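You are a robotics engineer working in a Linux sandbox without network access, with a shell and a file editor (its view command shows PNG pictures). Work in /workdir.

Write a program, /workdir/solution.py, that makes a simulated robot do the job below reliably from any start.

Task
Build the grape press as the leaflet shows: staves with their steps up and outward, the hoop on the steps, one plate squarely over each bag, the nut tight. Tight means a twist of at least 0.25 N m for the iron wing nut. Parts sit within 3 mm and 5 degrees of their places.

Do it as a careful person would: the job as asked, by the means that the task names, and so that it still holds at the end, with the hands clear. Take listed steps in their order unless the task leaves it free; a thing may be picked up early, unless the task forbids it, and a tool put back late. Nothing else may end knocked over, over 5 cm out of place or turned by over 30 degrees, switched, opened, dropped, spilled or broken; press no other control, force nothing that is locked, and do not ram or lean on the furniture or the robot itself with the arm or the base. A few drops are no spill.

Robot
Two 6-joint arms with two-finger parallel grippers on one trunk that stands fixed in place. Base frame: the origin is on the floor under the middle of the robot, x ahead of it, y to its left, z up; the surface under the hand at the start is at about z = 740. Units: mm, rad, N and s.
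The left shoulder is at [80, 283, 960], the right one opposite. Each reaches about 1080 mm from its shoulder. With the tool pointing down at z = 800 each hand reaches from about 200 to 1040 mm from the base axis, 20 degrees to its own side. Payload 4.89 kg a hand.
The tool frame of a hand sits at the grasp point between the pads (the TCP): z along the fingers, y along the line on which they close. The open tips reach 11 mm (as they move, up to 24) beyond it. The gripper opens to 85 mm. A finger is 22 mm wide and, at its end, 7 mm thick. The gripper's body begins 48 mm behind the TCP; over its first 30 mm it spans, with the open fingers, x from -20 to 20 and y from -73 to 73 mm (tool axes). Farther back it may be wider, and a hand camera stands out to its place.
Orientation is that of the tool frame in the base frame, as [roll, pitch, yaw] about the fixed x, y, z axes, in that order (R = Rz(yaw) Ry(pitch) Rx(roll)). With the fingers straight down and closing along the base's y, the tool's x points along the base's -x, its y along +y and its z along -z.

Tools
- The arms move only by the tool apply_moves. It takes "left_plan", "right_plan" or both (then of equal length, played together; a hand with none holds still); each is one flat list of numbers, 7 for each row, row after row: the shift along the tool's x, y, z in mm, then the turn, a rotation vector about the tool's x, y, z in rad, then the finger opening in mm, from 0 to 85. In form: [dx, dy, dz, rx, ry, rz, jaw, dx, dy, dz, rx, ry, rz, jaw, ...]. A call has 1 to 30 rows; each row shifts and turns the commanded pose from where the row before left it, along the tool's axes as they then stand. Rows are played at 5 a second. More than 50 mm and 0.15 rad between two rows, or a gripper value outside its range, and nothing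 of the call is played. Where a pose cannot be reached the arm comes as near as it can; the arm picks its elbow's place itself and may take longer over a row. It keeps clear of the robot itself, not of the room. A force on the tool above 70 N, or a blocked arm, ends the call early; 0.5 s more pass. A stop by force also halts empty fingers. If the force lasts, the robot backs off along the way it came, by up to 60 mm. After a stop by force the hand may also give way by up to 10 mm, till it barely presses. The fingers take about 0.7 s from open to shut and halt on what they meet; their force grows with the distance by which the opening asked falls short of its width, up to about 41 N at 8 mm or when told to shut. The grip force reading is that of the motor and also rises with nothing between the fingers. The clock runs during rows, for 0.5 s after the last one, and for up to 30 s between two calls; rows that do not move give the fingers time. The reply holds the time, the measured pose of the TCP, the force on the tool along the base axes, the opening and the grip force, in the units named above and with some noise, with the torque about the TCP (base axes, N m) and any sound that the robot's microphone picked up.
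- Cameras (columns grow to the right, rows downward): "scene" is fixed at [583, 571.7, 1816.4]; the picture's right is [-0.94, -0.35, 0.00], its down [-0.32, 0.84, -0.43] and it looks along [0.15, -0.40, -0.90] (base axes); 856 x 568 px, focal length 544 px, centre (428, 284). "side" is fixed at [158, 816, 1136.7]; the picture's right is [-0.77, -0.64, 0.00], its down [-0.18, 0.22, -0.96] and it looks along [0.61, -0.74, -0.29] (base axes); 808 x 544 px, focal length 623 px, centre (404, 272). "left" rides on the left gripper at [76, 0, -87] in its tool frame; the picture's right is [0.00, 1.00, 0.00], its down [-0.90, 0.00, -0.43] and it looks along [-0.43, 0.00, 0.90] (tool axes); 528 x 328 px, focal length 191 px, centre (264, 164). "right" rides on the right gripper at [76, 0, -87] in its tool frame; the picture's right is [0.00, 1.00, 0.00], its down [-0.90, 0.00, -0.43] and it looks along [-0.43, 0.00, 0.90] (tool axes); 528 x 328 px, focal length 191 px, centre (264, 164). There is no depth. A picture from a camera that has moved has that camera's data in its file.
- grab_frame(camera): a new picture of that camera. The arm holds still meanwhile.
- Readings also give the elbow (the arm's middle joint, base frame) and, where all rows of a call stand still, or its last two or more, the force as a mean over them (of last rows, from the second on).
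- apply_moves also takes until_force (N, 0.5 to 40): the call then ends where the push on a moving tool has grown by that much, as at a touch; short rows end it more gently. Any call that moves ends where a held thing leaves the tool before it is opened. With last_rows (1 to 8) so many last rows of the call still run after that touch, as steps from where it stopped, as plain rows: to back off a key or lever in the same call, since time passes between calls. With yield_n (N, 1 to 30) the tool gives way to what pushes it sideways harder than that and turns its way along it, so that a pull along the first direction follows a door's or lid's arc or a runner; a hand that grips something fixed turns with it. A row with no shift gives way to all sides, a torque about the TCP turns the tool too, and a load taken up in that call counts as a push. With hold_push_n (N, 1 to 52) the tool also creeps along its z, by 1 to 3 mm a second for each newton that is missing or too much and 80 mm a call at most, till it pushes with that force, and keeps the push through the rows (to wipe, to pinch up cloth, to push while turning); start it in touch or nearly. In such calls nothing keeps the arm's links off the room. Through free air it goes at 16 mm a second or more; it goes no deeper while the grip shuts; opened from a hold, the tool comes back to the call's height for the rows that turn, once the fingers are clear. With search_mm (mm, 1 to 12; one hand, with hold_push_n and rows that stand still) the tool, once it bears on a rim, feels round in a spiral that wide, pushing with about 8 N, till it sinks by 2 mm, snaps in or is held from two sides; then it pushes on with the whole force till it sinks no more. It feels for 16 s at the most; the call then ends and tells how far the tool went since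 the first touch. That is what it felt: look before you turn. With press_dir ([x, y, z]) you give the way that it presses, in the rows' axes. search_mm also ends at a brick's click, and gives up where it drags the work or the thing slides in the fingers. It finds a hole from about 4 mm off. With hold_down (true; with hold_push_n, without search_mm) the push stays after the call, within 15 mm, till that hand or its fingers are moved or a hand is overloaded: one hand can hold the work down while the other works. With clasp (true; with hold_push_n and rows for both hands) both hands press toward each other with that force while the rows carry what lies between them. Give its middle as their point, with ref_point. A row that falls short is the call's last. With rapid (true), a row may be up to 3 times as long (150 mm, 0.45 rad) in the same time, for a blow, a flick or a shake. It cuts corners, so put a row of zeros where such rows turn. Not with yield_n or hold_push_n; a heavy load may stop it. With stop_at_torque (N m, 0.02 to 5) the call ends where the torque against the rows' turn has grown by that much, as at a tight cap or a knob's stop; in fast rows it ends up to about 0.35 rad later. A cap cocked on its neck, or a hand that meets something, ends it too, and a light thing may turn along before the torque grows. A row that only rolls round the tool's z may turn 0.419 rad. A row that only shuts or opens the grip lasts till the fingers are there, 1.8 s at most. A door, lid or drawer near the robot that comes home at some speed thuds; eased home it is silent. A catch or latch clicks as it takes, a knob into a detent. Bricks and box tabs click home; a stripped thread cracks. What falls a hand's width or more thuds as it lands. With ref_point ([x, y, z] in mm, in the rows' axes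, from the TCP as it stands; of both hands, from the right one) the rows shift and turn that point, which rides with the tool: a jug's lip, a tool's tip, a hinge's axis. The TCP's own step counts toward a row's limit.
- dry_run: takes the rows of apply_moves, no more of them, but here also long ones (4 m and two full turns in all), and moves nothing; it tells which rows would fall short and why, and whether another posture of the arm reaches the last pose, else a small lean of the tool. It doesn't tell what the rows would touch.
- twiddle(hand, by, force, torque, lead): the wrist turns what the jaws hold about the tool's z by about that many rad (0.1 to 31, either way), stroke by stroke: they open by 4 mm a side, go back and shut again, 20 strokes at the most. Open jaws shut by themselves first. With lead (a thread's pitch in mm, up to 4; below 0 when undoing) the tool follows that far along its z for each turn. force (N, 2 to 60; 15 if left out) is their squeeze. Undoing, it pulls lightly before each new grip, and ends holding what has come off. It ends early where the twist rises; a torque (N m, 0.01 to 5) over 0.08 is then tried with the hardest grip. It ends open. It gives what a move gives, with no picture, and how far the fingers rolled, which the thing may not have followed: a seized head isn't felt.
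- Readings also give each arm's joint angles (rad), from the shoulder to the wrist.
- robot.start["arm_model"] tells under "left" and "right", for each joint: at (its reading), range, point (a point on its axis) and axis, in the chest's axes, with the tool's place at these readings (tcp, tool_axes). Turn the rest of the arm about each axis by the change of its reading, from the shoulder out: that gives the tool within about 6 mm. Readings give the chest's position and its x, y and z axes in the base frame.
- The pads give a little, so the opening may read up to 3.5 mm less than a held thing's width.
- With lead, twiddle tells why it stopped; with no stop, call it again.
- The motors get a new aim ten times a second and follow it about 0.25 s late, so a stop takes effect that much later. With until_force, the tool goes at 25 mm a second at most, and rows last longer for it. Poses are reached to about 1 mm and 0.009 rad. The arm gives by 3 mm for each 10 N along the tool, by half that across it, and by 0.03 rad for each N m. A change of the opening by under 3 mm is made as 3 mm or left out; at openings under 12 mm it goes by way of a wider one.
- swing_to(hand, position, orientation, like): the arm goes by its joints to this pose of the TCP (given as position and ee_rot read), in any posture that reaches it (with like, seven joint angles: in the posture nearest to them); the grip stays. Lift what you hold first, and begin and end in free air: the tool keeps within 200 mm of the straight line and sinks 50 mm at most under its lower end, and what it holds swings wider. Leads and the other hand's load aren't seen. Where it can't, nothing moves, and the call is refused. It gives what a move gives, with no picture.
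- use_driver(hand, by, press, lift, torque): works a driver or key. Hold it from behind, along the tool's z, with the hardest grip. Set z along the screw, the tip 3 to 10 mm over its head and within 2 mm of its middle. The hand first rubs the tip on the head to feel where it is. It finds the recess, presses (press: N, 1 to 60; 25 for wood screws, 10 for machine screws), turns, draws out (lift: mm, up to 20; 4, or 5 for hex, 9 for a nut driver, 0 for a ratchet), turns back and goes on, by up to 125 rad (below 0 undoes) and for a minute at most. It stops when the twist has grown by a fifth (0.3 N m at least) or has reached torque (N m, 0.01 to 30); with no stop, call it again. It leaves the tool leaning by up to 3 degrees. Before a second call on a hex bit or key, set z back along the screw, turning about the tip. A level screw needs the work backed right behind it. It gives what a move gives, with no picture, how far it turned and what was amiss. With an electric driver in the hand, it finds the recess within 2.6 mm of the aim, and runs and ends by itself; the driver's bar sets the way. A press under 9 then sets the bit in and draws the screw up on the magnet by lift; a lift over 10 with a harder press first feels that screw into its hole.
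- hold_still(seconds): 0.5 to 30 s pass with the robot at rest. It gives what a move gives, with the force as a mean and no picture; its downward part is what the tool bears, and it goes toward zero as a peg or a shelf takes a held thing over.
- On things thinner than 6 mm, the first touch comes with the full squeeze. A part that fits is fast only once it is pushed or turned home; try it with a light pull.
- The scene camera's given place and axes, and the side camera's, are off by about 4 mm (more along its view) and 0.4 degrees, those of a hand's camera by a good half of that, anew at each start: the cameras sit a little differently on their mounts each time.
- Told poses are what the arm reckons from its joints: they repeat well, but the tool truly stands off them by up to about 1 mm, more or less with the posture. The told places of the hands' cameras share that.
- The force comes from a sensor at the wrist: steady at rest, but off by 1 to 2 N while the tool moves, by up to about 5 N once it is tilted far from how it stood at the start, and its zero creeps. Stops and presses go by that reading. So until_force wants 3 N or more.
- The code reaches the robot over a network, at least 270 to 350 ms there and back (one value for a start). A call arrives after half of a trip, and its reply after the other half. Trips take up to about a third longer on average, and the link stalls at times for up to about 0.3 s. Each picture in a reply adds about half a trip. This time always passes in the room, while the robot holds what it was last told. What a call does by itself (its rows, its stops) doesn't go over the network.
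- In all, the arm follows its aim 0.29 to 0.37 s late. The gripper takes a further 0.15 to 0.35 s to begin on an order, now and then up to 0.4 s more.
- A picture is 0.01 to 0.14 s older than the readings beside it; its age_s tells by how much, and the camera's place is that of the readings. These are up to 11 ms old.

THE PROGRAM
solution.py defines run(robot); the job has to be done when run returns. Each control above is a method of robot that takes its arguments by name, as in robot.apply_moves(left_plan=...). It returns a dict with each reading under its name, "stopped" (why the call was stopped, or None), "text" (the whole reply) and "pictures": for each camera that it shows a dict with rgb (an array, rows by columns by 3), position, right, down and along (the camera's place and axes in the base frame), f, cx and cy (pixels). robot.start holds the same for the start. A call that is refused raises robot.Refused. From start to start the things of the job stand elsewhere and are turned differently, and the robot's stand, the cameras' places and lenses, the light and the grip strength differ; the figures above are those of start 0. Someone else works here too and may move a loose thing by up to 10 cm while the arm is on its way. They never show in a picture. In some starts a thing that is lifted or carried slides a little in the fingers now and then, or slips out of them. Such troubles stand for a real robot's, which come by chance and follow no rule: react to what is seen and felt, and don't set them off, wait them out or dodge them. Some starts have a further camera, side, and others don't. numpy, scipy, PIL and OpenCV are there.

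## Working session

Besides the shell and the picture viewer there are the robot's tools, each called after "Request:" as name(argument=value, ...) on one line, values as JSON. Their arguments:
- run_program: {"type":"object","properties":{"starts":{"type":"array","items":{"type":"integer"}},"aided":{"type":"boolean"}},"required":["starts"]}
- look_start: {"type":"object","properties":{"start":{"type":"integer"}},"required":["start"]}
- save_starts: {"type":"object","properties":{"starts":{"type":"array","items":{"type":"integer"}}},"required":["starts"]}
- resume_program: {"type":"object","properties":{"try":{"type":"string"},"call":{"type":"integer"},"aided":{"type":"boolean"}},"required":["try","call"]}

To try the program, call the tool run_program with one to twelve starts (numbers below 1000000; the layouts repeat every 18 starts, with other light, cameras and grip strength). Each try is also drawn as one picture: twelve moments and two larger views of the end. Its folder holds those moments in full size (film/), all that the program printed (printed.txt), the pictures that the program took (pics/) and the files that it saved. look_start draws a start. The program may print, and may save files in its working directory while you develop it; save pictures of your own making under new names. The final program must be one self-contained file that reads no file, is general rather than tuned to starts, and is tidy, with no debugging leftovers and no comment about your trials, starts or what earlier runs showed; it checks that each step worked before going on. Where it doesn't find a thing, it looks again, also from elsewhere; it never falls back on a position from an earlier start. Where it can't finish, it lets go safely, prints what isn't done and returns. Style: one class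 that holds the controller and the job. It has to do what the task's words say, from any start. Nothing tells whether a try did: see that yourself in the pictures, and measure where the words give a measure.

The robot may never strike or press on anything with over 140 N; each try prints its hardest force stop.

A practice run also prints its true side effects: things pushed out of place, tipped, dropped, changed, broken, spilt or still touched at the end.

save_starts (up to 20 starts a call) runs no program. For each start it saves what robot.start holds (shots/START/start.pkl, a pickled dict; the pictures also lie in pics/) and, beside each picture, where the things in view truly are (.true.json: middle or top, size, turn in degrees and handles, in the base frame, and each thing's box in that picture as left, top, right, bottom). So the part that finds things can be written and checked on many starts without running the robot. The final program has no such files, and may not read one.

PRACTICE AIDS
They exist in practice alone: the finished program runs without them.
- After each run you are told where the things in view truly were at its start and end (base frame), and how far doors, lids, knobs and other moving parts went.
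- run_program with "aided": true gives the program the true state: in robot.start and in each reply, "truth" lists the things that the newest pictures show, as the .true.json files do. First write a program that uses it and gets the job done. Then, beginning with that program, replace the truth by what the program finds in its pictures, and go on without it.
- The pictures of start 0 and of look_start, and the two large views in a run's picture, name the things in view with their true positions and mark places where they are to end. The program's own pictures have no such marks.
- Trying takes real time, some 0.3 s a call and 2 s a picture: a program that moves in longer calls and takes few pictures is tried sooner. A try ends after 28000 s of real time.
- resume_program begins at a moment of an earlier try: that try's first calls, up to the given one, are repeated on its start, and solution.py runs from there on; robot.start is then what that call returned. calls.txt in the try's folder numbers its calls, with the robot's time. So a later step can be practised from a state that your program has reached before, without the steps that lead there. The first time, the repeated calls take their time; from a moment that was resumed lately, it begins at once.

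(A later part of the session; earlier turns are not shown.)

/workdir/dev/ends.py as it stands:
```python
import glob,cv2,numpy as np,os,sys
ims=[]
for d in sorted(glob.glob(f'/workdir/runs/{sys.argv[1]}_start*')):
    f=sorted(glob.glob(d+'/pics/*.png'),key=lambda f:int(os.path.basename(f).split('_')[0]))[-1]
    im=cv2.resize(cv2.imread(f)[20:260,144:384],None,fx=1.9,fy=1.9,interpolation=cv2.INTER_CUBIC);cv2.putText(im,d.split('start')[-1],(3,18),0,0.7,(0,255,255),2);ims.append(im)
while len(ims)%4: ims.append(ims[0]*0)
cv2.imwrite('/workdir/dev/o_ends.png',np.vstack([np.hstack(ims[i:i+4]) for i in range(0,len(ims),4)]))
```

Request:
run_program(starts=[3005,3011,3012,3017,3019,3020,3021,77777,123456,400009,654321,999983])

```text
start 3005: the program ran to its end; ended at 1289 s after 497 calls; force stops 0; side effects: none; picture: runs/042_start3005/film.png
truly, at the start (base frame, mm): stave middle [551.0, 227.0, 796.0], turned 180.0 degrees; stave middle [597.0, 226.0, 796.0], turned 180.0 degrees; stave middle [643.0, 226.0, 796.0], turned 180.0 degrees; stave middle [689.0, 226.0, 796.0], turned 180.0 degrees; stave middle [735.0, 225.0, 796.0], turned 180.0 degrees; stave middle [781.0, 225.0, 796.0], turned 180.0 degrees; stave middle [568.0, -118.0, 796.0], turned 175.0 degrees; stave middle [614.0, -122.0, 796.0], turned 175.0 degrees; stave middle [660.0, -126.0, 796.0], turned 175.0 degrees; stave middle [706.0, -131.0, 796.0], turned 175.0 degrees; stave middle [752.0, -135.0, 796.0], turned 175.0 degrees; stave middle [797.0, -139.0, 796.0], turned 175.0 degrees; iron hoop middle [727.0, 418.0, 748.0], turned -11.0 degrees; grape bag middle [539.0, 432.0, 765.0], turned 62.0 degrees; half plate middle [701.0, -263.0, 759.0], turned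 -94.0 degrees; grape bag middle [541.0, -254.0, 765.0], turned -91.0 degrees
truly, at the end (base frame, mm): stave middle [680.0, 124.0, 835.0], turned 106.0 degrees; stave middle [626.0, 30.0, 835.0], turned -165.0 degrees; stave middle [626.0, 70.0, 835.0], turned 165.0 degrees; stave middle [720.0, 124.0, 835.0], turned 75.0 degrees; stave middle [754.0, 104.0, 835.0], turned 45.0 degrees; stave middle [774.0, 69.0, 835.0], turned 15.0 degrees; stave middle [681.0, -24.0, 835.0], turned -105.0 degrees; stave middle [646.0, -4.0, 835.0], turned -135.0 degrees; stave middle [646.0, 104.0, 835.0], turned 135.0 degrees; stave middle [720.0, -24.0, 835.0], turned -75.0 degrees; stave middle [754.0, -4.0, 835.0], turned -45.0 degrees; stave middle [774.0, 30.0, 835.0], turned -15.0 degrees; iron hoop middle [700.0, 50.0, 871.0], turned -90.0 degrees; grape bag middle [660.0, 49.0, 810.0], turned 89.0 degrees; half plate middle [734.0, 50.0, 854.0], turned -90.0 degrees; grape bag middle [740.0, 50.0, 810.0], turned -90.0 degrees
Trying again, as the plate is not where it was.
The press is built and the nut is tight.

start 3011: the program ran to its end; ended at 1269 s after 499 calls; force stops 0; side effects: none; picture: runs/042_start3011/film.png
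truly, at the start (base frame, mm): stave middle [497.0, 153.0, 796.0], turned -180.0 degrees; stave middle [543.0, 153.0, 796.0], turned -180.0 degrees; stave middle [589.0, 153.0, 796.0], turned -180.0 degrees; stave middle [635.0, 153.0, 796.0], turned -180.0 degrees; stave middle [681.0, 154.0, 796.0], turned -180.0 degrees; stave middle [727.0, 154.0, 796.0], turned -180.0 degrees; stave middle [518.0, -167.0, 796.0], turned -168.0 degrees; stave middle [563.0, -158.0, 796.0], turned -168.0 degrees; stave middle [608.0, -148.0, 796.0], turned -168.0 degrees; stave middle [653.0, -138.0, 796.0], turned -168.0 degrees; stave middle [698.0, -128.0, 796.0], turned -168.0 degrees; stave middle [742.0, -118.0, 796.0], turned -168.0 degrees; iron hoop middle [702.0, 343.0, 748.0], turned 1.0 degrees; grape bag middle [840.0, 34.0, 765.0], turned 60.0 degrees; half plate middle [605.0, -316.0, 759.0], turned -91.0 degrees; grape bag middle [522.0, -306.0, 765.0], turned -79.0 degrees
truly, at the end (base frame, mm): stave middle [630.0, 74.0, 835.0], turned 105.0 degrees; stave middle [576.0, -20.0, 835.0], turned -165.0 degrees; stave middle [576.0, 19.0, 835.0], turned 165.0 degrees; stave middle [670.0, 74.0, 835.0], turned 75.0 degrees; stave middle [704.0, 54.0, 835.0], turned 45.0 degrees; stave middle [724.0, 19.0, 835.0], turned 15.0 degrees; stave middle [631.0, -74.0, 835.0], turned -105.0 degrees; stave middle [596.0, -54.0, 835.0], turned -135.0 degrees; stave middle [596.0, 54.0, 835.0], turned 135.0 degrees; stave middle [669.0, -73.0, 835.0], turned -75.0 degrees; stave middle [704.0, -54.0, 835.0], turned -45.0 degrees; stave middle [723.0, -19.0, 835.0], turned -15.0 degrees; iron hoop middle [650.0, 0.0, 871.0], turned -90.0 degrees; grape bag middle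 [690.0, 1.0, 810.0], turned -88.0 degrees; half plate middle [616.0, 0.0, 854.0], turned 90.0 degrees; grape bag middle [610.0, 2.0, 810.0], turned 87.0 degrees
The press is built and the nut is tight.

start 3012: the program ran to its end; ended at 1189 s after 488 calls; force stops 0; side effects: none; picture: runs/042_start3012/film.png
truly, at the start (base frame, mm): stave middle [608.0, 226.0, 796.0], turned 179.0 degrees; stave middle [654.0, 226.0, 796.0], turned 179.0 degrees; stave middle [700.0, 225.0, 796.0], turned 179.0 degrees; stave middle [746.0, 224.0, 796.0], turned 179.0 degrees; stave middle [792.0, 223.0, 796.0], turned 179.0 degrees; stave middle [838.0, 222.0, 796.0], turned 179.0 degrees; stave middle [576.0, -143.0, 796.0], turned 176.0 degrees; stave middle [622.0, -146.0, 796.0], turned 176.0 degrees; stave middle [668.0, -148.0, 796.0], turned 176.0 degrees; stave middle [714.0, -151.0, 796.0], turned 176.0 degrees; stave middle [760.0, -154.0, 796.0], turned 176.0 degrees; stave middle [805.0, -157.0, 796.0], turned 176.0 degrees; iron hoop middle [712.0, 458.0, 748.0], turned -152.0 degrees; grape bag middle [527.0, 362.0, 765.0], turned -75.0 degrees; half plate middle [565.0, -301.0, 759.0], turned 37.0 degrees; grape bag middle [800.0, -45.0, 765.0], turned 144.0 degrees
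truly, at the end (base frame, mm): stave middle [670.0, 123.0, 835.0], turned 75.0 degrees; stave middle [576.0, 31.0, 835.0], turned -165.0 degrees; stave middle [577.0, 70.0, 835.0], turned 165.0 degrees; stave middle [704.0, 103.0, 835.0], turned 45.0 degrees; stave middle [724.0, 69.0, 835.0], turned 15.0 degrees; stave middle [630.0, 124.0, 835.0], turned 104.0 degrees; stave middle [670.0, -24.0, 835.0], turned -75.0 degrees; stave middle [596.0, -4.0, 835.0], turned -135.0 degrees; stave middle [596.0, 103.0, 835.0], turned 135.0 degrees; stave middle [704.0, -4.0, 835.0], turned -45.0 degrees; stave middle [724.0, 30.0, 835.0], turned -15.0 degrees; stave middle [631.0, -24.0, 835.0], turned -105.0 degrees; iron hoop middle [650.0, 49.0, 871.0], turned 90.0 degrees; grape bag middle [691.0, 51.0, 810.0], turned -90.0 degrees; half plate middle [616.0, 50.0, 854.0], turned 90.0 degrees; grape bag middle [610.0, 50.0, 810.0], turned 90.0 degrees
The press is built and the nut is tight.

start 3017: the program ran to its end; ended at 1381 s after 542 calls; force stops 0; side effects: none; picture: runs/042_start3017/film.png
truly, at the start (base frame, mm): stave middle [670.0, 111.0, 796.0], turned 179.0 degrees; stave middle [716.0, 111.0, 796.0], turned 179.0 degrees; stave middle [762.0, 110.0, 796.0], turned 179.0 degrees; stave middle [808.0, 109.0, 796.0], turned 179.0 degrees; stave middle [854.0, 108.0, 796.0], turned 179.0 degrees; stave middle [900.0, 107.0, 796.0], turned 179.0 degrees; stave middle [694.0, -252.0, 796.0], turned -177.0 degrees; stave middle [739.0, -249.0, 796.0], turned -177.0 degrees; stave middle [785.0, -247.0, 796.0], turned -177.0 degrees; stave middle [831.0, -244.0, 796.0], turned -177.0 degrees; stave middle [877.0,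 -242.0, 796.0], turned -177.0 degrees; stave middle [923.0, -239.0, 796.0], turned -177.0 degrees; iron hoop middle [814.0, 320.0, 748.0], turned -92.0 degrees; grape bag middle [671.0, 274.0, 765.0], turned -88.0 degrees; half plate middle [1026.0, -440.0, 759.0], turned -97.0 degrees; grape bag middle [686.0, -391.0, 765.0], turned -61.0 degrees
truly, at the end (base frame, mm): stave middle [780.0, 24.0, 835.0], turned 105.0 degrees; stave middle [746.0, -104.0, 835.0], turned -135.0 degrees; stave middle [820.0, 23.0, 835.0], turned 75.0 degrees; stave middle [854.0, 4.0, 835.0], turned 45.0 degrees; stave middle [873.0, -30.0, 835.0], turned 15.0 degrees; stave middle [726.0, -30.0, 835.0], turned 164.0 degrees; stave middle [781.0, -124.0, 835.0], turned -105.0 degrees; stave middle [746.0, 4.0, 835.0], turned 135.0 degrees; stave middle [727.0, -70.0, 835.0], turned -166.0 degrees; stave middle [820.0, -124.0, 835.0], turned -75.0 degrees; stave middle [854.0, -104.0, 835.0], turned -45.0 degrees; stave middle [874.0, -70.0, 835.0], turned -15.0 degrees; iron hoop middle [800.0, -51.0, 872.0], turned -91.0 degrees; grape bag middle [761.0, -51.0, 810.0], turned 90.0 degrees; half plate middle [766.0, -50.0, 854.0], turned 90.0 degrees; grape bag middle [840.0, -50.0, 810.0], turned -90.0 degrees
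Trying again, as the stave slipped out of the fingers.
Trying again, as the stave slipped out of the fingers.
The press is built and the nut is tight.

start 3019: the program ran to its end; ended at 1240 s after 512 calls; force stops 0; side effects: none; picture: runs/042_start3019/film.png
truly, at the start (base frame, mm): stave middle [524.0, 225.0, 796.0], turned 166.0 degrees; stave middle [569.0, 214.0, 796.0], turned 166.0 degrees; stave middle [614.0, 203.0, 796.0], turned 166.0 degrees; stave middle [658.0, 192.0, 796.0], turned 166.0 degrees; stave middle [703.0, 181.0, 796.0], turned 166.0 degrees; stave middle [748.0, 171.0, 796.0], turned 166.0 degrees; stave middle [510.0, -108.0, 796.0], turned -175.0 degrees; stave middle [556.0, -104.0, 796.0], turned -175.0 degrees; stave middle [601.0, -100.0, 796.0], turned -175.0 degrees; stave middle [647.0, -96.0, 796.0], turned -175.0 degrees; stave middle [693.0, -92.0, 796.0], turned -175.0 degrees; stave middle [739.0, -88.0, 796.0], turned -175.0 degrees; iron hoop middle [662.0, 411.0, 748.0], turned 109.0 degrees; grape bag middle [495.0, 355.0, 765.0], turned 89.0 degrees; half plate middle [615.0, -268.0, 759.0], turned -89.0 degrees; grape bag middle [519.0, -335.0, 765.0], turned -106.0 degrees
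truly, at the end (base frame, mm): stave middle [631.0, 124.0, 835.0], turned 105.0 degrees; stave middle [576.0, 30.0, 835.0], turned -166.0 degrees; stave middle [577.0, 69.0, 835.0], turned 165.0 degrees; stave middle [724.0, 70.0, 835.0], turned 15.0 degrees; stave middle [704.0, 104.0, 835.0], turned 45.0 degrees; stave middle [670.0, 123.0, 835.0], turned 76.0 degrees; stave middle [630.0, -24.0, 835.0], turned -105.0 degrees; stave middle [597.0, -3.0, 835.0], turned -135.0 degrees; stave middle [596.0, 104.0, 835.0], turned 135.0 degrees; stave middle [670.0, -24.0, 835.0], turned -75.0 degrees; stave middle [703.0, -4.0, 835.0], turned -46.0 degrees; stave middle [724.0, 31.0, 835.0], turned -15.0 degrees; iron hoop middle [650.0, 51.0, 872.0], turned 90.0 degrees; grape bag middle [609.0, 50.0, 810.0], turned 89.0 degrees; half plate middle [616.0, 50.0, 854.0], turned 90.0 degrees; grape bag middle [690.0, 50.0, 810.0], turned -90.0 degrees
Trying again, as the bag is not where it was.
The press is built and the nut is tight.

start 3020: the program ran to its end; ended at 1533 s after 572 calls; force stops 0; side effects: none; picture: runs/042_start3020/film.png
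truly, at the start (base frame, mm): stave middle [591.0, 260.0, 796.0], turned 167.0 degrees; stave middle [636.0, 249.0, 796.0], turned 167.0 degrees; stave middle [681.0, 239.0, 796.0], turned 167.0 degrees; stave middle [726.0, 228.0, 796.0], turned 167.0 degrees; stave middle [770.0, 217.0, 796.0], turned 167.0 degrees; stave middle [815.0, 207.0, 796.0], turned 167.0 degrees; stave middle [550.0, -87.0, 796.0], turned -174.0 degrees; stave middle [596.0, -83.0, 796.0], turned -174.0 degrees; stave middle [642.0, -78.0, 796.0], turned -174.0 degrees; stave middle [687.0, -73.0, 796.0], turned -174.0 degrees; stave middle [733.0, -68.0, 796.0], turned -174.0 degrees; stave middle [779.0, -63.0, 796.0], turned -174.0 degrees; iron hoop middle [788.0, 430.0, 748.0], turned -94.0 degrees; grape bag middle [603.0, 496.0, 765.0], turned 89.0 degrees; half plate middle [694.0, -209.0, 759.0], turned -107.0 degrees; grape bag middle [587.0, -238.0, 765.0], turned 76.0 degrees
truly, at the end (base frame, mm): stave middle [680.0, 173.0, 835.0], turned 105.0 degrees; stave middle [626.0, 80.0, 835.0], turned -165.0 degrees; stave middle [627.0, 120.0, 835.0], turned 165.0 degrees; stave middle [774.0, 119.0, 835.0], turned 15.0 degrees; stave middle [754.0, 154.0, 835.0], turned 45.0 degrees; stave middle [720.0, 174.0, 835.0], turned 75.0 degrees; stave middle [680.0, 27.0, 835.0], turned -105.0 degrees; stave middle [646.0, 46.0, 835.0], turned -135.0 degrees; stave middle [646.0, 154.0, 835.0], turned 135.0 degrees; stave middle [720.0, 26.0, 835.0], turned -75.0 degrees; stave middle [754.0, 46.0, 835.0], turned -44.0 degrees; stave middle [774.0, 81.0, 835.0], turned -14.0 degrees; iron hoop middle [700.0, 101.0, 872.0], turned -90.0 degrees; grape bag middle [741.0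, 100.0, 810.0], turned -90.0 degrees; half plate middle [734.0, 100.0, 854.0], turned -90.0 degrees; grape bag middle [660.0, 100.0, 810.0], turned 90.0 degrees
Trying again, as the plate slipped out of the fingers.
Trying again, as the plate slipped out of the fingers.
Trying again, as the nut slipped out of the fingers.
The press is built and the nut is tight.

start 3021: the program ran to its end; ended at 1181 s after 496 calls; force stops 0; side effects: none; picture: runs/042_start3021/film.png
truly, at the start (base frame, mm): stave middle [667.0, 285.0, 796.0], turned 161.0 degrees; stave middle [711.0, 270.0, 796.0], turned 161.0 degrees; stave middle [754.0, 254.0, 796.0], turned 161.0 degrees; stave middle [798.0, 239.0, 796.0], turned 161.0 degrees; stave middle [841.0, 224.0, 796.0], turned 161.0 degrees; stave middle [884.0, 208.0, 796.0], turned 161.0 degrees; stave middle [568.0, -74.0, 796.0], turned 164.0 degrees; stave middle [612.0, -87.0, 796.0], turned 164.0 degrees; stave middle [657.0, -99.0, 796.0], turned 164.0 degrees; stave middle [701.0, -112.0, 796.0], turned 164.0 degrees; stave middle [745.0, -124.0, 796.0], turned 164.0 degrees; stave middle [789.0, -137.0, 796.0], turned 164.0 degrees; iron hoop middle [754.0, 518.0, 748.0], turned 165.0 degrees; grape bag middle [554.0, 417.0, 765.0], turned -99.0 degrees; half plate middle [751.0, -471.0, 759.0], turned -180.0 degrees; grape bag middle [593.0, -276.0, 765.0], turned 118.0 degrees
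truly, at the end (base frame, mm): stave middle [720.0, 124.0, 835.0], turned 75.0 degrees; stave middle [680.0, 124.0, 835.0], turned 105.0 degrees; stave middle [646.0, -4.0, 835.0], turned -135.0 degrees; stave middle [774.0, 69.0, 835.0], turned 15.0 degrees; stave middle [754.0, 103.0, 835.0], turned 44.0 degrees; stave middle [646.0, 103.0, 835.0], turned 135.0 degrees; stave middle [681.0, -23.0, 835.0], turned -105.0 degrees; stave middle [626.0, 30.0, 835.0], turned -165.0 degrees; stave middle [626.0, 70.0, 835.0], turned 165.0 degrees; stave middle [719.0, -23.0, 835.0], turned -75.0 degrees; stave middle [753.0, -4.0, 835.0], turned -44.0 degrees; stave middle [773.0, 30.0, 835.0], turned -15.0 degrees; iron hoop middle [699.0, 51.0, 872.0], turned 90.0 degrees; grape bag middle [741.0, 51.0, 810.0], turned -90.0 degrees; half plate middle [734.0, 50.0, 854.0], turned -90.0 degrees; grape bag middle [660.0, 50.0, 810.0], turned 90.0 degrees
The press is built and the nut is tight.

start 77777: the program ran to its end; ended at 1194 s after 499 calls; force stops 0; side effects: none; picture: runs/042_start77777/film.png
truly, at the start (base frame, mm): stave middle [551.0, 227.0, 796.0], turned 180.0 degrees; stave middle [597.0, 226.0, 796.0], turned 180.0 degrees; stave middle [643.0, 226.0, 796.0], turned 180.0 degrees; stave middle [689.0, 226.0, 796.0], turned 180.0 degrees; stave middle [735.0, 225.0, 796.0], turned 180.0 degrees; stave middle [781.0, 225.0, 796.0], turned 180.0 degrees; stave middle [568.0, -118.0, 796.0], turned 175.0 degrees; stave middle [614.0, -122.0, 796.0], turned 175.0 degrees; stave middle [660.0, -126.0, 796.0], turned 175.0 degrees; stave middle [706.0, -131.0, 796.0], turned 175.0 degrees; stave middle [752.0, -135.0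, 796.0], turned 175.0 degrees; stave middle [797.0, -139.0, 796.0], turned 175.0 degrees; iron hoop middle [727.0, 418.0, 748.0], turned -11.0 degrees; grape bag middle [539.0, 432.0, 765.0], turned 62.0 degrees; half plate middle [701.0, -263.0, 759.0], turned -94.0 degrees; grape bag middle [541.0, -254.0, 765.0], turned -91.0 degrees
truly, at the end (base frame, mm): stave middle [680.0, 123.0, 835.0], turned 105.0 degrees; stave middle [626.0, 30.0, 835.0], turned -165.0 degrees; stave middle [626.0, 70.0, 835.0], turned 165.0 degrees; stave middle [720.0, 123.0, 835.0], turned 75.0 degrees; stave middle [754.0, 103.0, 835.0], turned 45.0 degrees; stave middle [773.0, 70.0, 835.0], turned 15.0 degrees; stave middle [681.0, -24.0, 835.0], turned -105.0 degrees; stave middle [646.0, -4.0, 835.0], turned -136.0 degrees; stave middle [646.0, 104.0, 835.0], turned 135.0 degrees; stave middle [720.0, -24.0, 835.0], turned -75.0 degrees; stave middle [754.0, -4.0, 835.0], turned -45.0 degrees; stave middle [774.0, 30.0, 835.0], turned -15.0 degrees; iron hoop middle [700.0, 50.0, 872.0], turned -90.0 degrees; grape bag middle [660.0, 49.0, 810.0], turned 90.0 degrees; half plate middle [734.0, 50.0, 854.0], turned -90.0 degrees; grape bag middle [740.0, 51.0, 810.0], turned -90.0 degrees
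Trying again, as the nut is not where it was.
The press is built and the nut is tight.

start 123456: the program ran to its end; ended at 1330 s after 513 calls; force stops 0; side effects: none; picture: runs/042_start123456/film.png
truly, at the start (base frame, mm): stave middle [586.0, 172.0, 796.0], turned 167.0 degrees; stave middle [631.0, 161.0, 796.0], turned 167.0 degrees; stave middle [676.0, 151.0, 796.0], turned 167.0 degrees; stave middle [720.0, 140.0, 796.0], turned 167.0 degrees; stave middle [765.0, 129.0, 796.0], turned 167.0 degrees; stave middle [810.0, 119.0, 796.0], turned 167.0 degrees; stave middle [543.0, -157.0, 796.0], turned 176.0 degrees; stave middle [589.0, -160.0, 796.0], turned 176.0 degrees; stave middle [635.0, -163.0, 796.0], turned 176.0 degrees; stave middle [681.0, -166.0, 796.0], turned 176.0 degrees; stave middle [726.0, -169.0, 796.0], turned 176.0 degrees; stave middle [772.0, -172.0, 796.0], turned 176.0 degrees; iron hoop middle [747.0, 466.0, 748.0], turned -180.0 degrees; grape bag middle [655.0, 284.0, 765.0], turned -7.0 degrees; half plate middle [653.0, -316.0, 759.0], turned -86.0 degrees; grape bag middle [635.0, -496.0, 765.0], turned 7.0 degrees
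truly, at the end (base frame, mm): stave middle [680.0, 74.0, 835.0], turned 105.0 degrees; stave middle [627.0, -20.0, 835.0], turned -165.0 degrees; stave middle [626.0, 19.0, 835.0], turned 165.0 degrees; stave middle [774.0, 19.0, 835.0], turned 15.0 degrees; stave middle [754.0, 54.0, 835.0], turned 45.0 degrees; stave middle [720.0, 73.0, 835.0], turned 74.0 degrees; stave middle [681.0, -74.0, 835.0], turned -105.0 degrees; stave middle [646.0, -54.0, 835.0], turned -135.0 degrees; stave middle [646.0, 54.0, 835.0], turned 134.0 degrees; stave middle [720.0, -74.0, 835.0], turned -75.0 degrees; stave middle [754.0, -54.0, 835.0], turned -45.0 degrees; stave middle [774.0, -20.0, 835.0], turned -15.0 degrees; iron hoop middle [701.0, 0.0, 871.0], turned 90.0 degrees; grape bag middle [660.0, 1.0, 810.0], turned 90.0 degrees; half plate middle [666.0, 1.0, 854.0], turned 90.0 degrees; grape bag middle [741.0, 0.0, 810.0], turned -90.0 degrees
Trying again, as the hoop slipped out of the fingers.
The press is built and the nut is tight.

start 400009: the program ran to its end; ended at 1419 s after 546 calls; force stops 0; side effects: none; picture: runs/042_start400009/film.png
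truly, at the start (base frame, mm): stave middle [524.0, 225.0, 796.0], turned 166.0 degrees; stave middle [569.0, 214.0, 796.0], turned 166.0 degrees; stave middle [614.0, 203.0, 796.0], turned 166.0 degrees; stave middle [658.0, 192.0, 796.0], turned 166.0 degrees; stave middle [703.0, 181.0, 796.0], turned 166.0 degrees; stave middle [748.0, 171.0, 796.0], turned 166.0 degrees; stave middle [510.0, -108.0, 796.0], turned -175.0 degrees; stave middle [556.0, -104.0, 796.0], turned -175.0 degrees; stave middle [601.0, -100.0, 796.0], turned -175.0 degrees; stave middle [647.0, -96.0, 796.0], turned -175.0 degrees; stave middle [693.0, -92.0, 796.0], turned -175.0 degrees; stave middle [739.0, -88.0, 796.0], turned -175.0 degrees; iron hoop middle [662.0, 411.0, 748.0], turned 109.0 degrees; grape bag middle [495.0, 355.0, 765.0], turned 89.0 degrees; half plate middle [615.0, -268.0, 759.0], turned -89.0 degrees; grape bag middle [519.0, -335.0, 765.0], turned -106.0 degrees
truly, at the end (base frame, mm): stave middle [630.0, 123.0, 835.0], turned 105.0 degrees; stave middle [577.0, 30.0, 835.0], turned -165.0 degrees; stave middle [577.0, 69.0, 835.0], turned 165.0 degrees; stave middle [724.0, 69.0, 835.0], turned 15.0 degrees; stave middle [704.0, 104.0, 835.0], turned 45.0 degrees; stave middle [669.0, 123.0, 835.0], turned 75.0 degrees; stave middle [630.0, -24.0, 835.0], turned -105.0 degrees; stave middle [596.0, -4.0, 835.0], turned -135.0 degrees; stave middle [596.0, 104.0, 835.0], turned 135.0 degrees; stave middle [670.0, -24.0, 835.0], turned -75.0 degrees; stave middle [704.0, -4.0, 835.0], turned -45.0 degrees; stave middle [724.0, 31.0, 835.0], turned -15.0 degrees; iron hoop middle [650.0, 50.0, 872.0], turned 90.0 degrees; grape bag middle [610.0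, 50.0, 810.0], turned 90.0 degrees; half plate middle [616.0, 50.0, 854.0], turned 90.0 degrees; grape bag middle [690.0, 51.0, 810.0], turned -90.0 degrees
Trying again, as the bag slipped out of the fingers.
Trying again, as the bag is not where it was.
Trying again, as the plate slipped out of the fingers.
The press is built and the nut is tight.

start 654321: the program ran to its end; ended at 1207 s after 500 calls; force stops 0; side effects: none; picture: runs/042_start654321/film.png
truly, at the start (base frame, mm): stave middle [595.0, 258.0, 796.0], turned 158.0 degrees; stave middle [637.0, 241.0, 796.0], turned 158.0 degrees; stave middle [680.0, 223.0, 796.0], turned 158.0 degrees; stave middle [722.0, 206.0, 796.0], turned 158.0 degrees; stave middle [765.0, 188.0, 796.0], turned 158.0 degrees; stave middle [807.0, 171.0, 796.0], turned 158.0 degrees; stave middle [559.0, -71.0, 796.0], turned -174.0 degrees; stave middle [605.0, -67.0, 796.0], turned -174.0 degrees; stave middle [650.0, -62.0, 796.0], turned -174.0 degrees; stave middle [696.0, -57.0, 796.0], turned -174.0 degrees; stave middle [742.0, -52.0, 796.0], turned -174.0 degrees; stave middle [788.0, -47.0, 796.0], turned -174.0 degrees; iron hoop middle [693.0, 446.0, 748.0], turned -63.0 degrees; grape bag middle [508.0, 456.0, 765.0], turned -85.0 degrees; half plate middle [622.0, -262.0, 759.0], turned -96.0 degrees; grape bag middle [499.0, -249.0, 765.0], turned -93.0 degrees
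truly, at the end (base frame, mm): stave middle [669.0, 174.0, 835.0], turned 75.0 degrees; stave middle [631.0, 174.0, 835.0], turned 105.0 degrees; stave middle [596.0, 46.0, 835.0], turned -134.0 degrees; stave middle [723.0, 80.0, 835.0], turned -15.0 degrees; stave middle [724.0, 119.0, 835.0], turned 15.0 degrees; stave middle [704.0, 154.0, 835.0], turned 45.0 degrees; stave middle [630.0, 27.0, 835.0], turned -105.0 degrees; stave middle [576.0, 81.0, 835.0], turned -165.0 degrees; stave middle [576.0, 119.0, 835.0], turned 165.0 degrees; stave middle [670.0, 27.0, 835.0], turned -75.0 degrees; stave middle [703.0, 46.0, 835.0], turned -45.0 degrees; stave middle [596.0, 154.0, 835.0], turned 135.0 degrees; iron hoop middle [650.0, 100.0, 871.0], turned -90.0 degrees; grape bag middle [610.0, 101.0, 810.0], turned 90.0 degrees; half plate middle [616.0, 100.0, 854.0], turned 90.0 degrees; grape bag middle [690.0, 101.0, 810.0], turned -90.0 degrees
The press is built and the nut is tight.

start 999983: the program ran to its end; ended at 1682 s after 631 calls; force stops 0; side effects: none; picture: runs/042_start999983/film.png
truly, at the start (base frame, mm): stave middle [670.0, 111.0, 796.0], turned 179.0 degrees; stave middle [716.0, 111.0, 796.0], turned 179.0 degrees; stave middle [762.0, 110.0, 796.0], turned 179.0 degrees; stave middle [808.0, 109.0, 796.0], turned 179.0 degrees; stave middle [854.0, 108.0, 796.0], turned 179.0 degrees; stave middle [900.0, 107.0, 796.0], turned 179.0 degrees; stave middle [694.0, -252.0, 796.0], turned -177.0 degrees; stave middle [739.0, -249.0, 796.0], turned -177.0 degrees; stave middle [785.0, -247.0, 796.0], turned -177.0 degrees; stave middle [831.0, -244.0, 796.0], turned -177.0 degrees; stave middle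 [877.0, -242.0, 796.0], turned -177.0 degrees; stave middle [923.0, -239.0, 796.0], turned -177.0 degrees; iron hoop middle [814.0, 320.0, 748.0], turned -92.0 degrees; grape bag middle [671.0, 274.0, 765.0], turned -88.0 degrees; half plate middle [1026.0, -440.0, 759.0], turned -97.0 degrees; grape bag middle [686.0, -391.0, 765.0], turned -61.0 degrees
truly, at the end (base frame, mm): stave middle [781.0, 23.0, 835.0], turned 105.0 degrees; stave middle [746.0, -104.0, 835.0], turned -135.0 degrees; stave middle [819.0, 23.0, 835.0], turned 75.0 degrees; stave middle [854.0, 3.0, 835.0], turned 45.0 degrees; stave middle [874.0, -30.0, 835.0], turned 15.0 degrees; stave middle [726.0, -31.0, 835.0], turned 165.0 degrees; stave middle [781.0, -124.0, 835.0], turned -105.0 degrees; stave middle [746.0, 4.0, 835.0], turned 135.0 degrees; stave middle [727.0, -70.0, 835.0], turned -165.0 degrees; stave middle [820.0, -124.0, 835.0], turned -75.0 degrees; stave middle [854.0, -104.0, 835.0], turned -45.0 degrees; stave middle [873.0, -69.0, 835.0], turned -15.0 degrees; iron hoop middle [800.0, -50.0, 872.0], turned -90.0 degrees; grape bag middle [840.0, -50.0, 810.0], turned -90.0 degrees; half plate middle [766.0, -50.0, 854.0], turned 90.0 degrees; grape bag middle [759.0, -50.0, 810.0], turned 90.0 degrees
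Trying again, as the hoop slipped out of the fingers.
Trying again, as the nut slipped out of the fingers.
Trying again, as the nut slipped out of the fingers.
The press is built and the nut is tight.
```

```bash
cd /workdir && python dev/ends.py 042 && cmp solution.py dev/solution_035.py && echo SAME && python dev/lint.py && wc -l solution.py
```

```text
SAME
undefined set()
unused {'_', 'run', '__init__'}
unread fields set()
1993 solution.py
```

View /workdir/dev/o_ends.png

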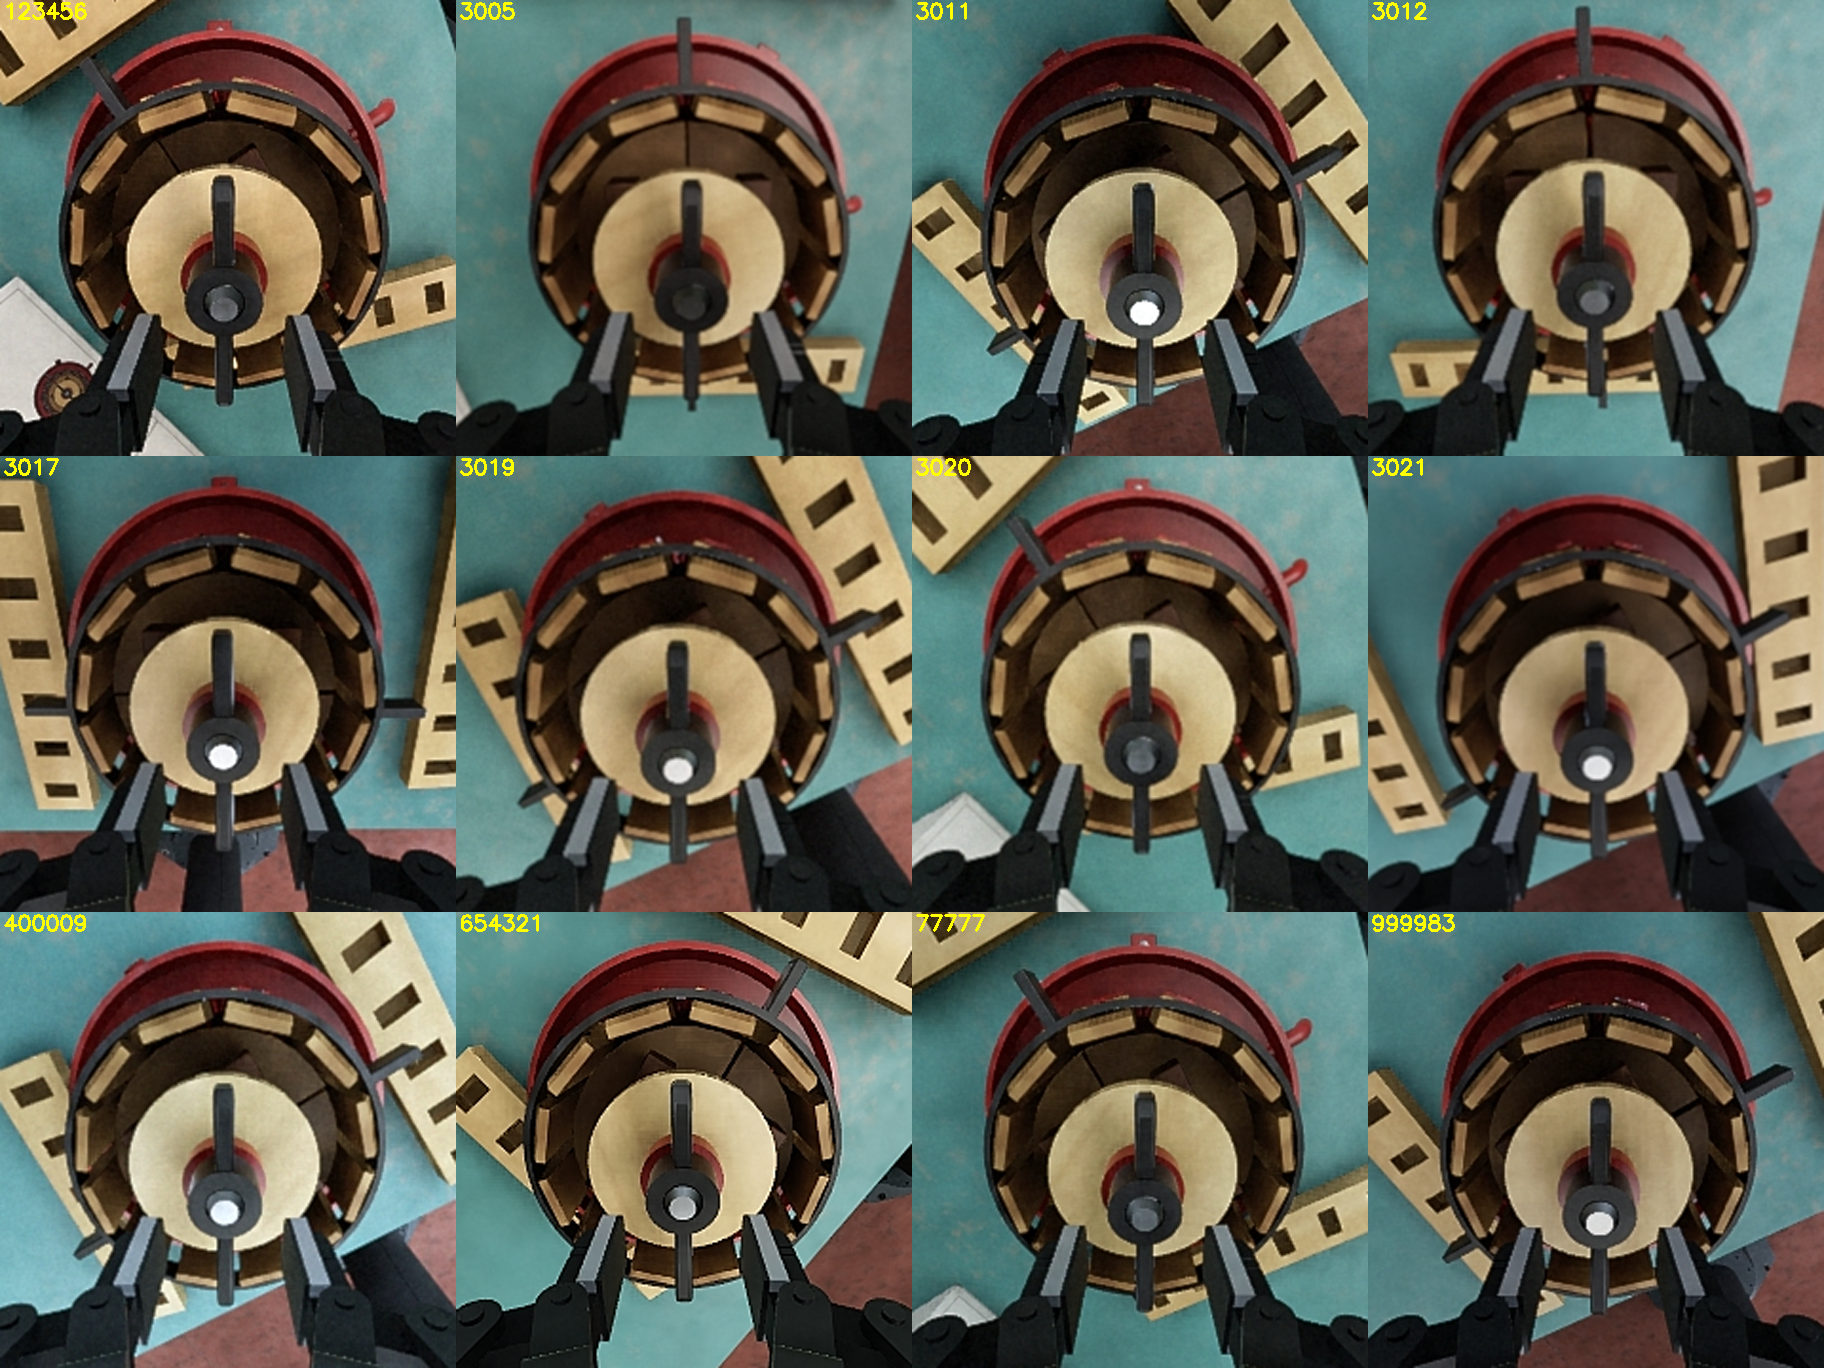

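```bash
cd /workdir && grep -nE "open\(|pickle|imwrite|imread|np\.load|np\.save|truth|import |^class |^def " solution.py | head -80; echo ----; grep -niE "trial|\btry [0-9]|start [0-9]|earlier run|debug|todo|xxx" solution.py; echo ----; grep -n "print(" solution.py; echo ----; sed -n 1,40p solution.py; echo ...; tail -60 solution.py
```

```text
7:import itertools
8:from collections import Counter
9:from contextlib import suppress
10:from functools import lru_cache
11:from types import SimpleNamespace as Record
13:import cv2
14:import numpy as np
15:from numpy.linalg import inv, norm
16:from scipy.sparse.csgraph import dijkstra
17:from scipy.spatial import ConvexHull
18:from scipy.spatial.transform import Rotation
34:def frame(shift=(0, 0, 0), turn=(0, 0, 0)):
41:def yawed(angle):
45:def lifted(pose, height):
49:def about(axes, shift=(0, 0, 0), turn=(0, 0, 0)):
54:def apply(pose, points):
58:def turn_of(pose):
62:def yaw_of(pose):
66:def gap(first, second):
72:def blend(first, second, share):
78:def circle(count):
82:def box(xs, ys, zs):
86:def slab(outline, half_width):
90:def lathe(outline, angles):
94:def ring(outline, count):
98:def segment(radius, chord, z):
104:def skin(solid, spacing):
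116:def thinned(points, spacing):
120:def depths(shape, points):
126:def hides(shape, points, eye):
137:def make_shape(solids, spacing=2.5):
174:def model(kind):
231:def finger_tip(opening):
237:def gripper(opening):
265:def ramp(value, low, high):
269:def colour_maps(rgb):
301:def make_view(picture):
313:def project(view, points, camera=None):
319:def sample(image, pixels):
326:def mask_out(view, mask, solids, margin):
335:def unexplained(view, things):
344:def in_sight(eye, points, things):
358:def match_edges(view, thing, others, reach):
410:def misfit(match, pose, camera=None):
415:def robust_solve(residuals, values, scale):
426:def fit_pose(views, group, others, play, axes=None, reaches=WIDE):
464:def rate(views, group, others):
469:def best_fit(views, group, others, tries, axes=None, doubt=lambda: 0):
487:def search(views, shape, heights, low, high, yaws, count=1, cell=3.0):
528:def surprise(view, colours, things):
558:def varied(scores, middles):
566:def hunt(views, shape, things, low, high, cell, ground, count=30):
628:def calibrate(views, things):
668:def joints_for(hand, tools):
690:def postures(hand, joints):
709:def map_cells(points):
715:def relief(things):
729:def placed(poses, cloud):
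735:def room(layers, clouds):
744:def arm_room(hand, joints, layers, cloud):
751:def tool_room(hand, tools, layers, cloud):
760:def stride(first, second):
765:def route(hand, start, goal, layers, cloud, risk):
809:def paced(hand, leg, speed):
847:def make_thing(kind, pose):
858:def full_rack(pose):
868:def make_place(kind, goals):
874:def middle_of(thing):
878:def tilt_of(pose):
882:def grounded(shape, pose):
888:def broad_faces(kind):
896:def lying_poses(thing, pose):
906:def settles(shape, attitude):
917:def rests(thing, spot, attitudes, layers):
925:def pointing_down(position, yaw=0.0):
929:def pinches(width, opening, choices):
943:def grips(kind):
972:def wraps(shape, width, line, points, yaws=(0,)):
991:def all_grips(kind):
1010:def places(kind):
----
----
1897:                print(f"Trying again, as {trouble}.")
1960:                print(f"Trying again, as {trouble}.")
1982:            print("The press is built and the nut is tight.")
1985:            print(f"Stopped, as {trouble}. Not done:",
----
"""Builds the grape press: bags, staves, hoop, half plates, block and wing nut.

Every part has a model made of convex solids. The models are searched for by colour,
fitted to the edges in the hand cameras' pictures, and used to plan grips and paths.
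Units are mm, rad and N; a pose is a 4 x 4 matrix in the base frame.
"""
import itertools
from collections import Counter
from contextlib import suppress
from functools import lru_cache
from types import SimpleNamespace as Record

import cv2
import numpy as np
from numpy.linalg import inv, norm
from scipy.sparse.csgraph import dijkstra
from scipy.spatial import ConvexHull
from scipy.spatial.transform import Rotation

PI = np.pi
HANDS = ("left", "right")
SIDE = {"left": 1, "right": -1}
OTHER = {"left": "right", "right": "left"}
TABLE = 740.0

# The press, in heights over the table and distances from the spindle.
FLOOR, SOCKET_TOP, SPINDLE_TOP, SOCKET_RADIUS = 45.0, 59.0, 185.0, 76.5
STEP, STAVE_TOP, BAG_TOP, PLATE_TOP, BLOCK_TOP = 78.0, 100.0, 50.0, 37.5, 26.0
RACK_FLOOR, RACK_TOP, RACK_PITCH = 6.0, 22.0, 46.0


# ---------------------------------------------------------------- poses and solids

def frame(shift=(0, 0, 0), turn=(0, 0, 0)):
    pose = np.eye(4)
    pose[:3, :3] = Rotation.from_rotvec(np.array(turn, float)).as_matrix()
    pose[:3, 3] = shift
    return pose


...

    def tighten(self, nut):
        """Turns the nut down the spindle till it is tight on the block."""
        def wound_back():
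            tools = [nut.pose @ yawed(turn) @ grip for turn in (0, PI)]
            joints, fine = joints_for(hand, tools)
            return tools[np.where(fine, joints[:, 5], -PI).argmax()]

        grip = pointing_down((0, 0, 7 + finger_tip(32)), PI / 2)
        over = pointing_down(self.press.pose[:3, 3] + (0, 0, NUT_LOOSE + 80))
        hand = max(HANDS, key=lambda hand: joints_for(hand, [over])[0][0, 2])
        nut.pose = frame((*self.press.pose[:2, 3], nut.pose[2, 3]), (0, 0, yaw_of(nut.pose)))
        twist = 0.0
        for _ in range(26):
            self.jaw[hand] = 42
            view = self.look_from(hand, lifted(wound_back(), 38))
            tries = [(about(nut.pose, turn=(0, 0, turn)), (0, 0, 2, 0, 0, 0.2), NEAR, 0)
                     for turn in circle(20)[:10]]
            best_fit([view], [nut], self.others(nut), tries, nut.pose)
            if twist >= TWIST and nut.pose[2, 3] < TABLE + NUT_TIGHT + 2:
                return
            try:
                if gap(self.aim[hand], wound_back())[1] > 0.3:
                    self.travel(hand, lifted(wound_back(), 38))
                twist = self.stroke(hand, nut, wound_back())
            except self.troubles as trouble:
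                print(f"Trying again, as {trouble}.")
            if self.move:
                self.release()
        raise RuntimeError("the nut is not tight")

    # ------------------------------------------------------------ the whole job

    def withdraw(self):
        """Puts down what a hand still holds, and takes both hands clear."""
        for _ in range(5):
            with suppress(*self.troubles):
                if self.move:
                    self.unload()
        for hand in HANDS:
            with suppress(*self.troubles):
                self.park(hand)

    def build(self):
        try:
            self.survey()
            self.assemble()
            self.tighten(next(thing for thing in self.things if thing.kind == "nut"))
            print("The press is built and the nut is tight.")
        except self.troubles as trouble:
            left = Counter(place.kind for place in self.open_places(*ORDER))
            print(f"Stopped, as {trouble}. Not done:",
                  *(f"placing {count} x {kind}," for kind, count in left.items()),
                  "tightening the nut." if self.places else "the whole job.")
        finally:
            self.withdraw()


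def run(robot):
    PressBuilder(robot).build()
```

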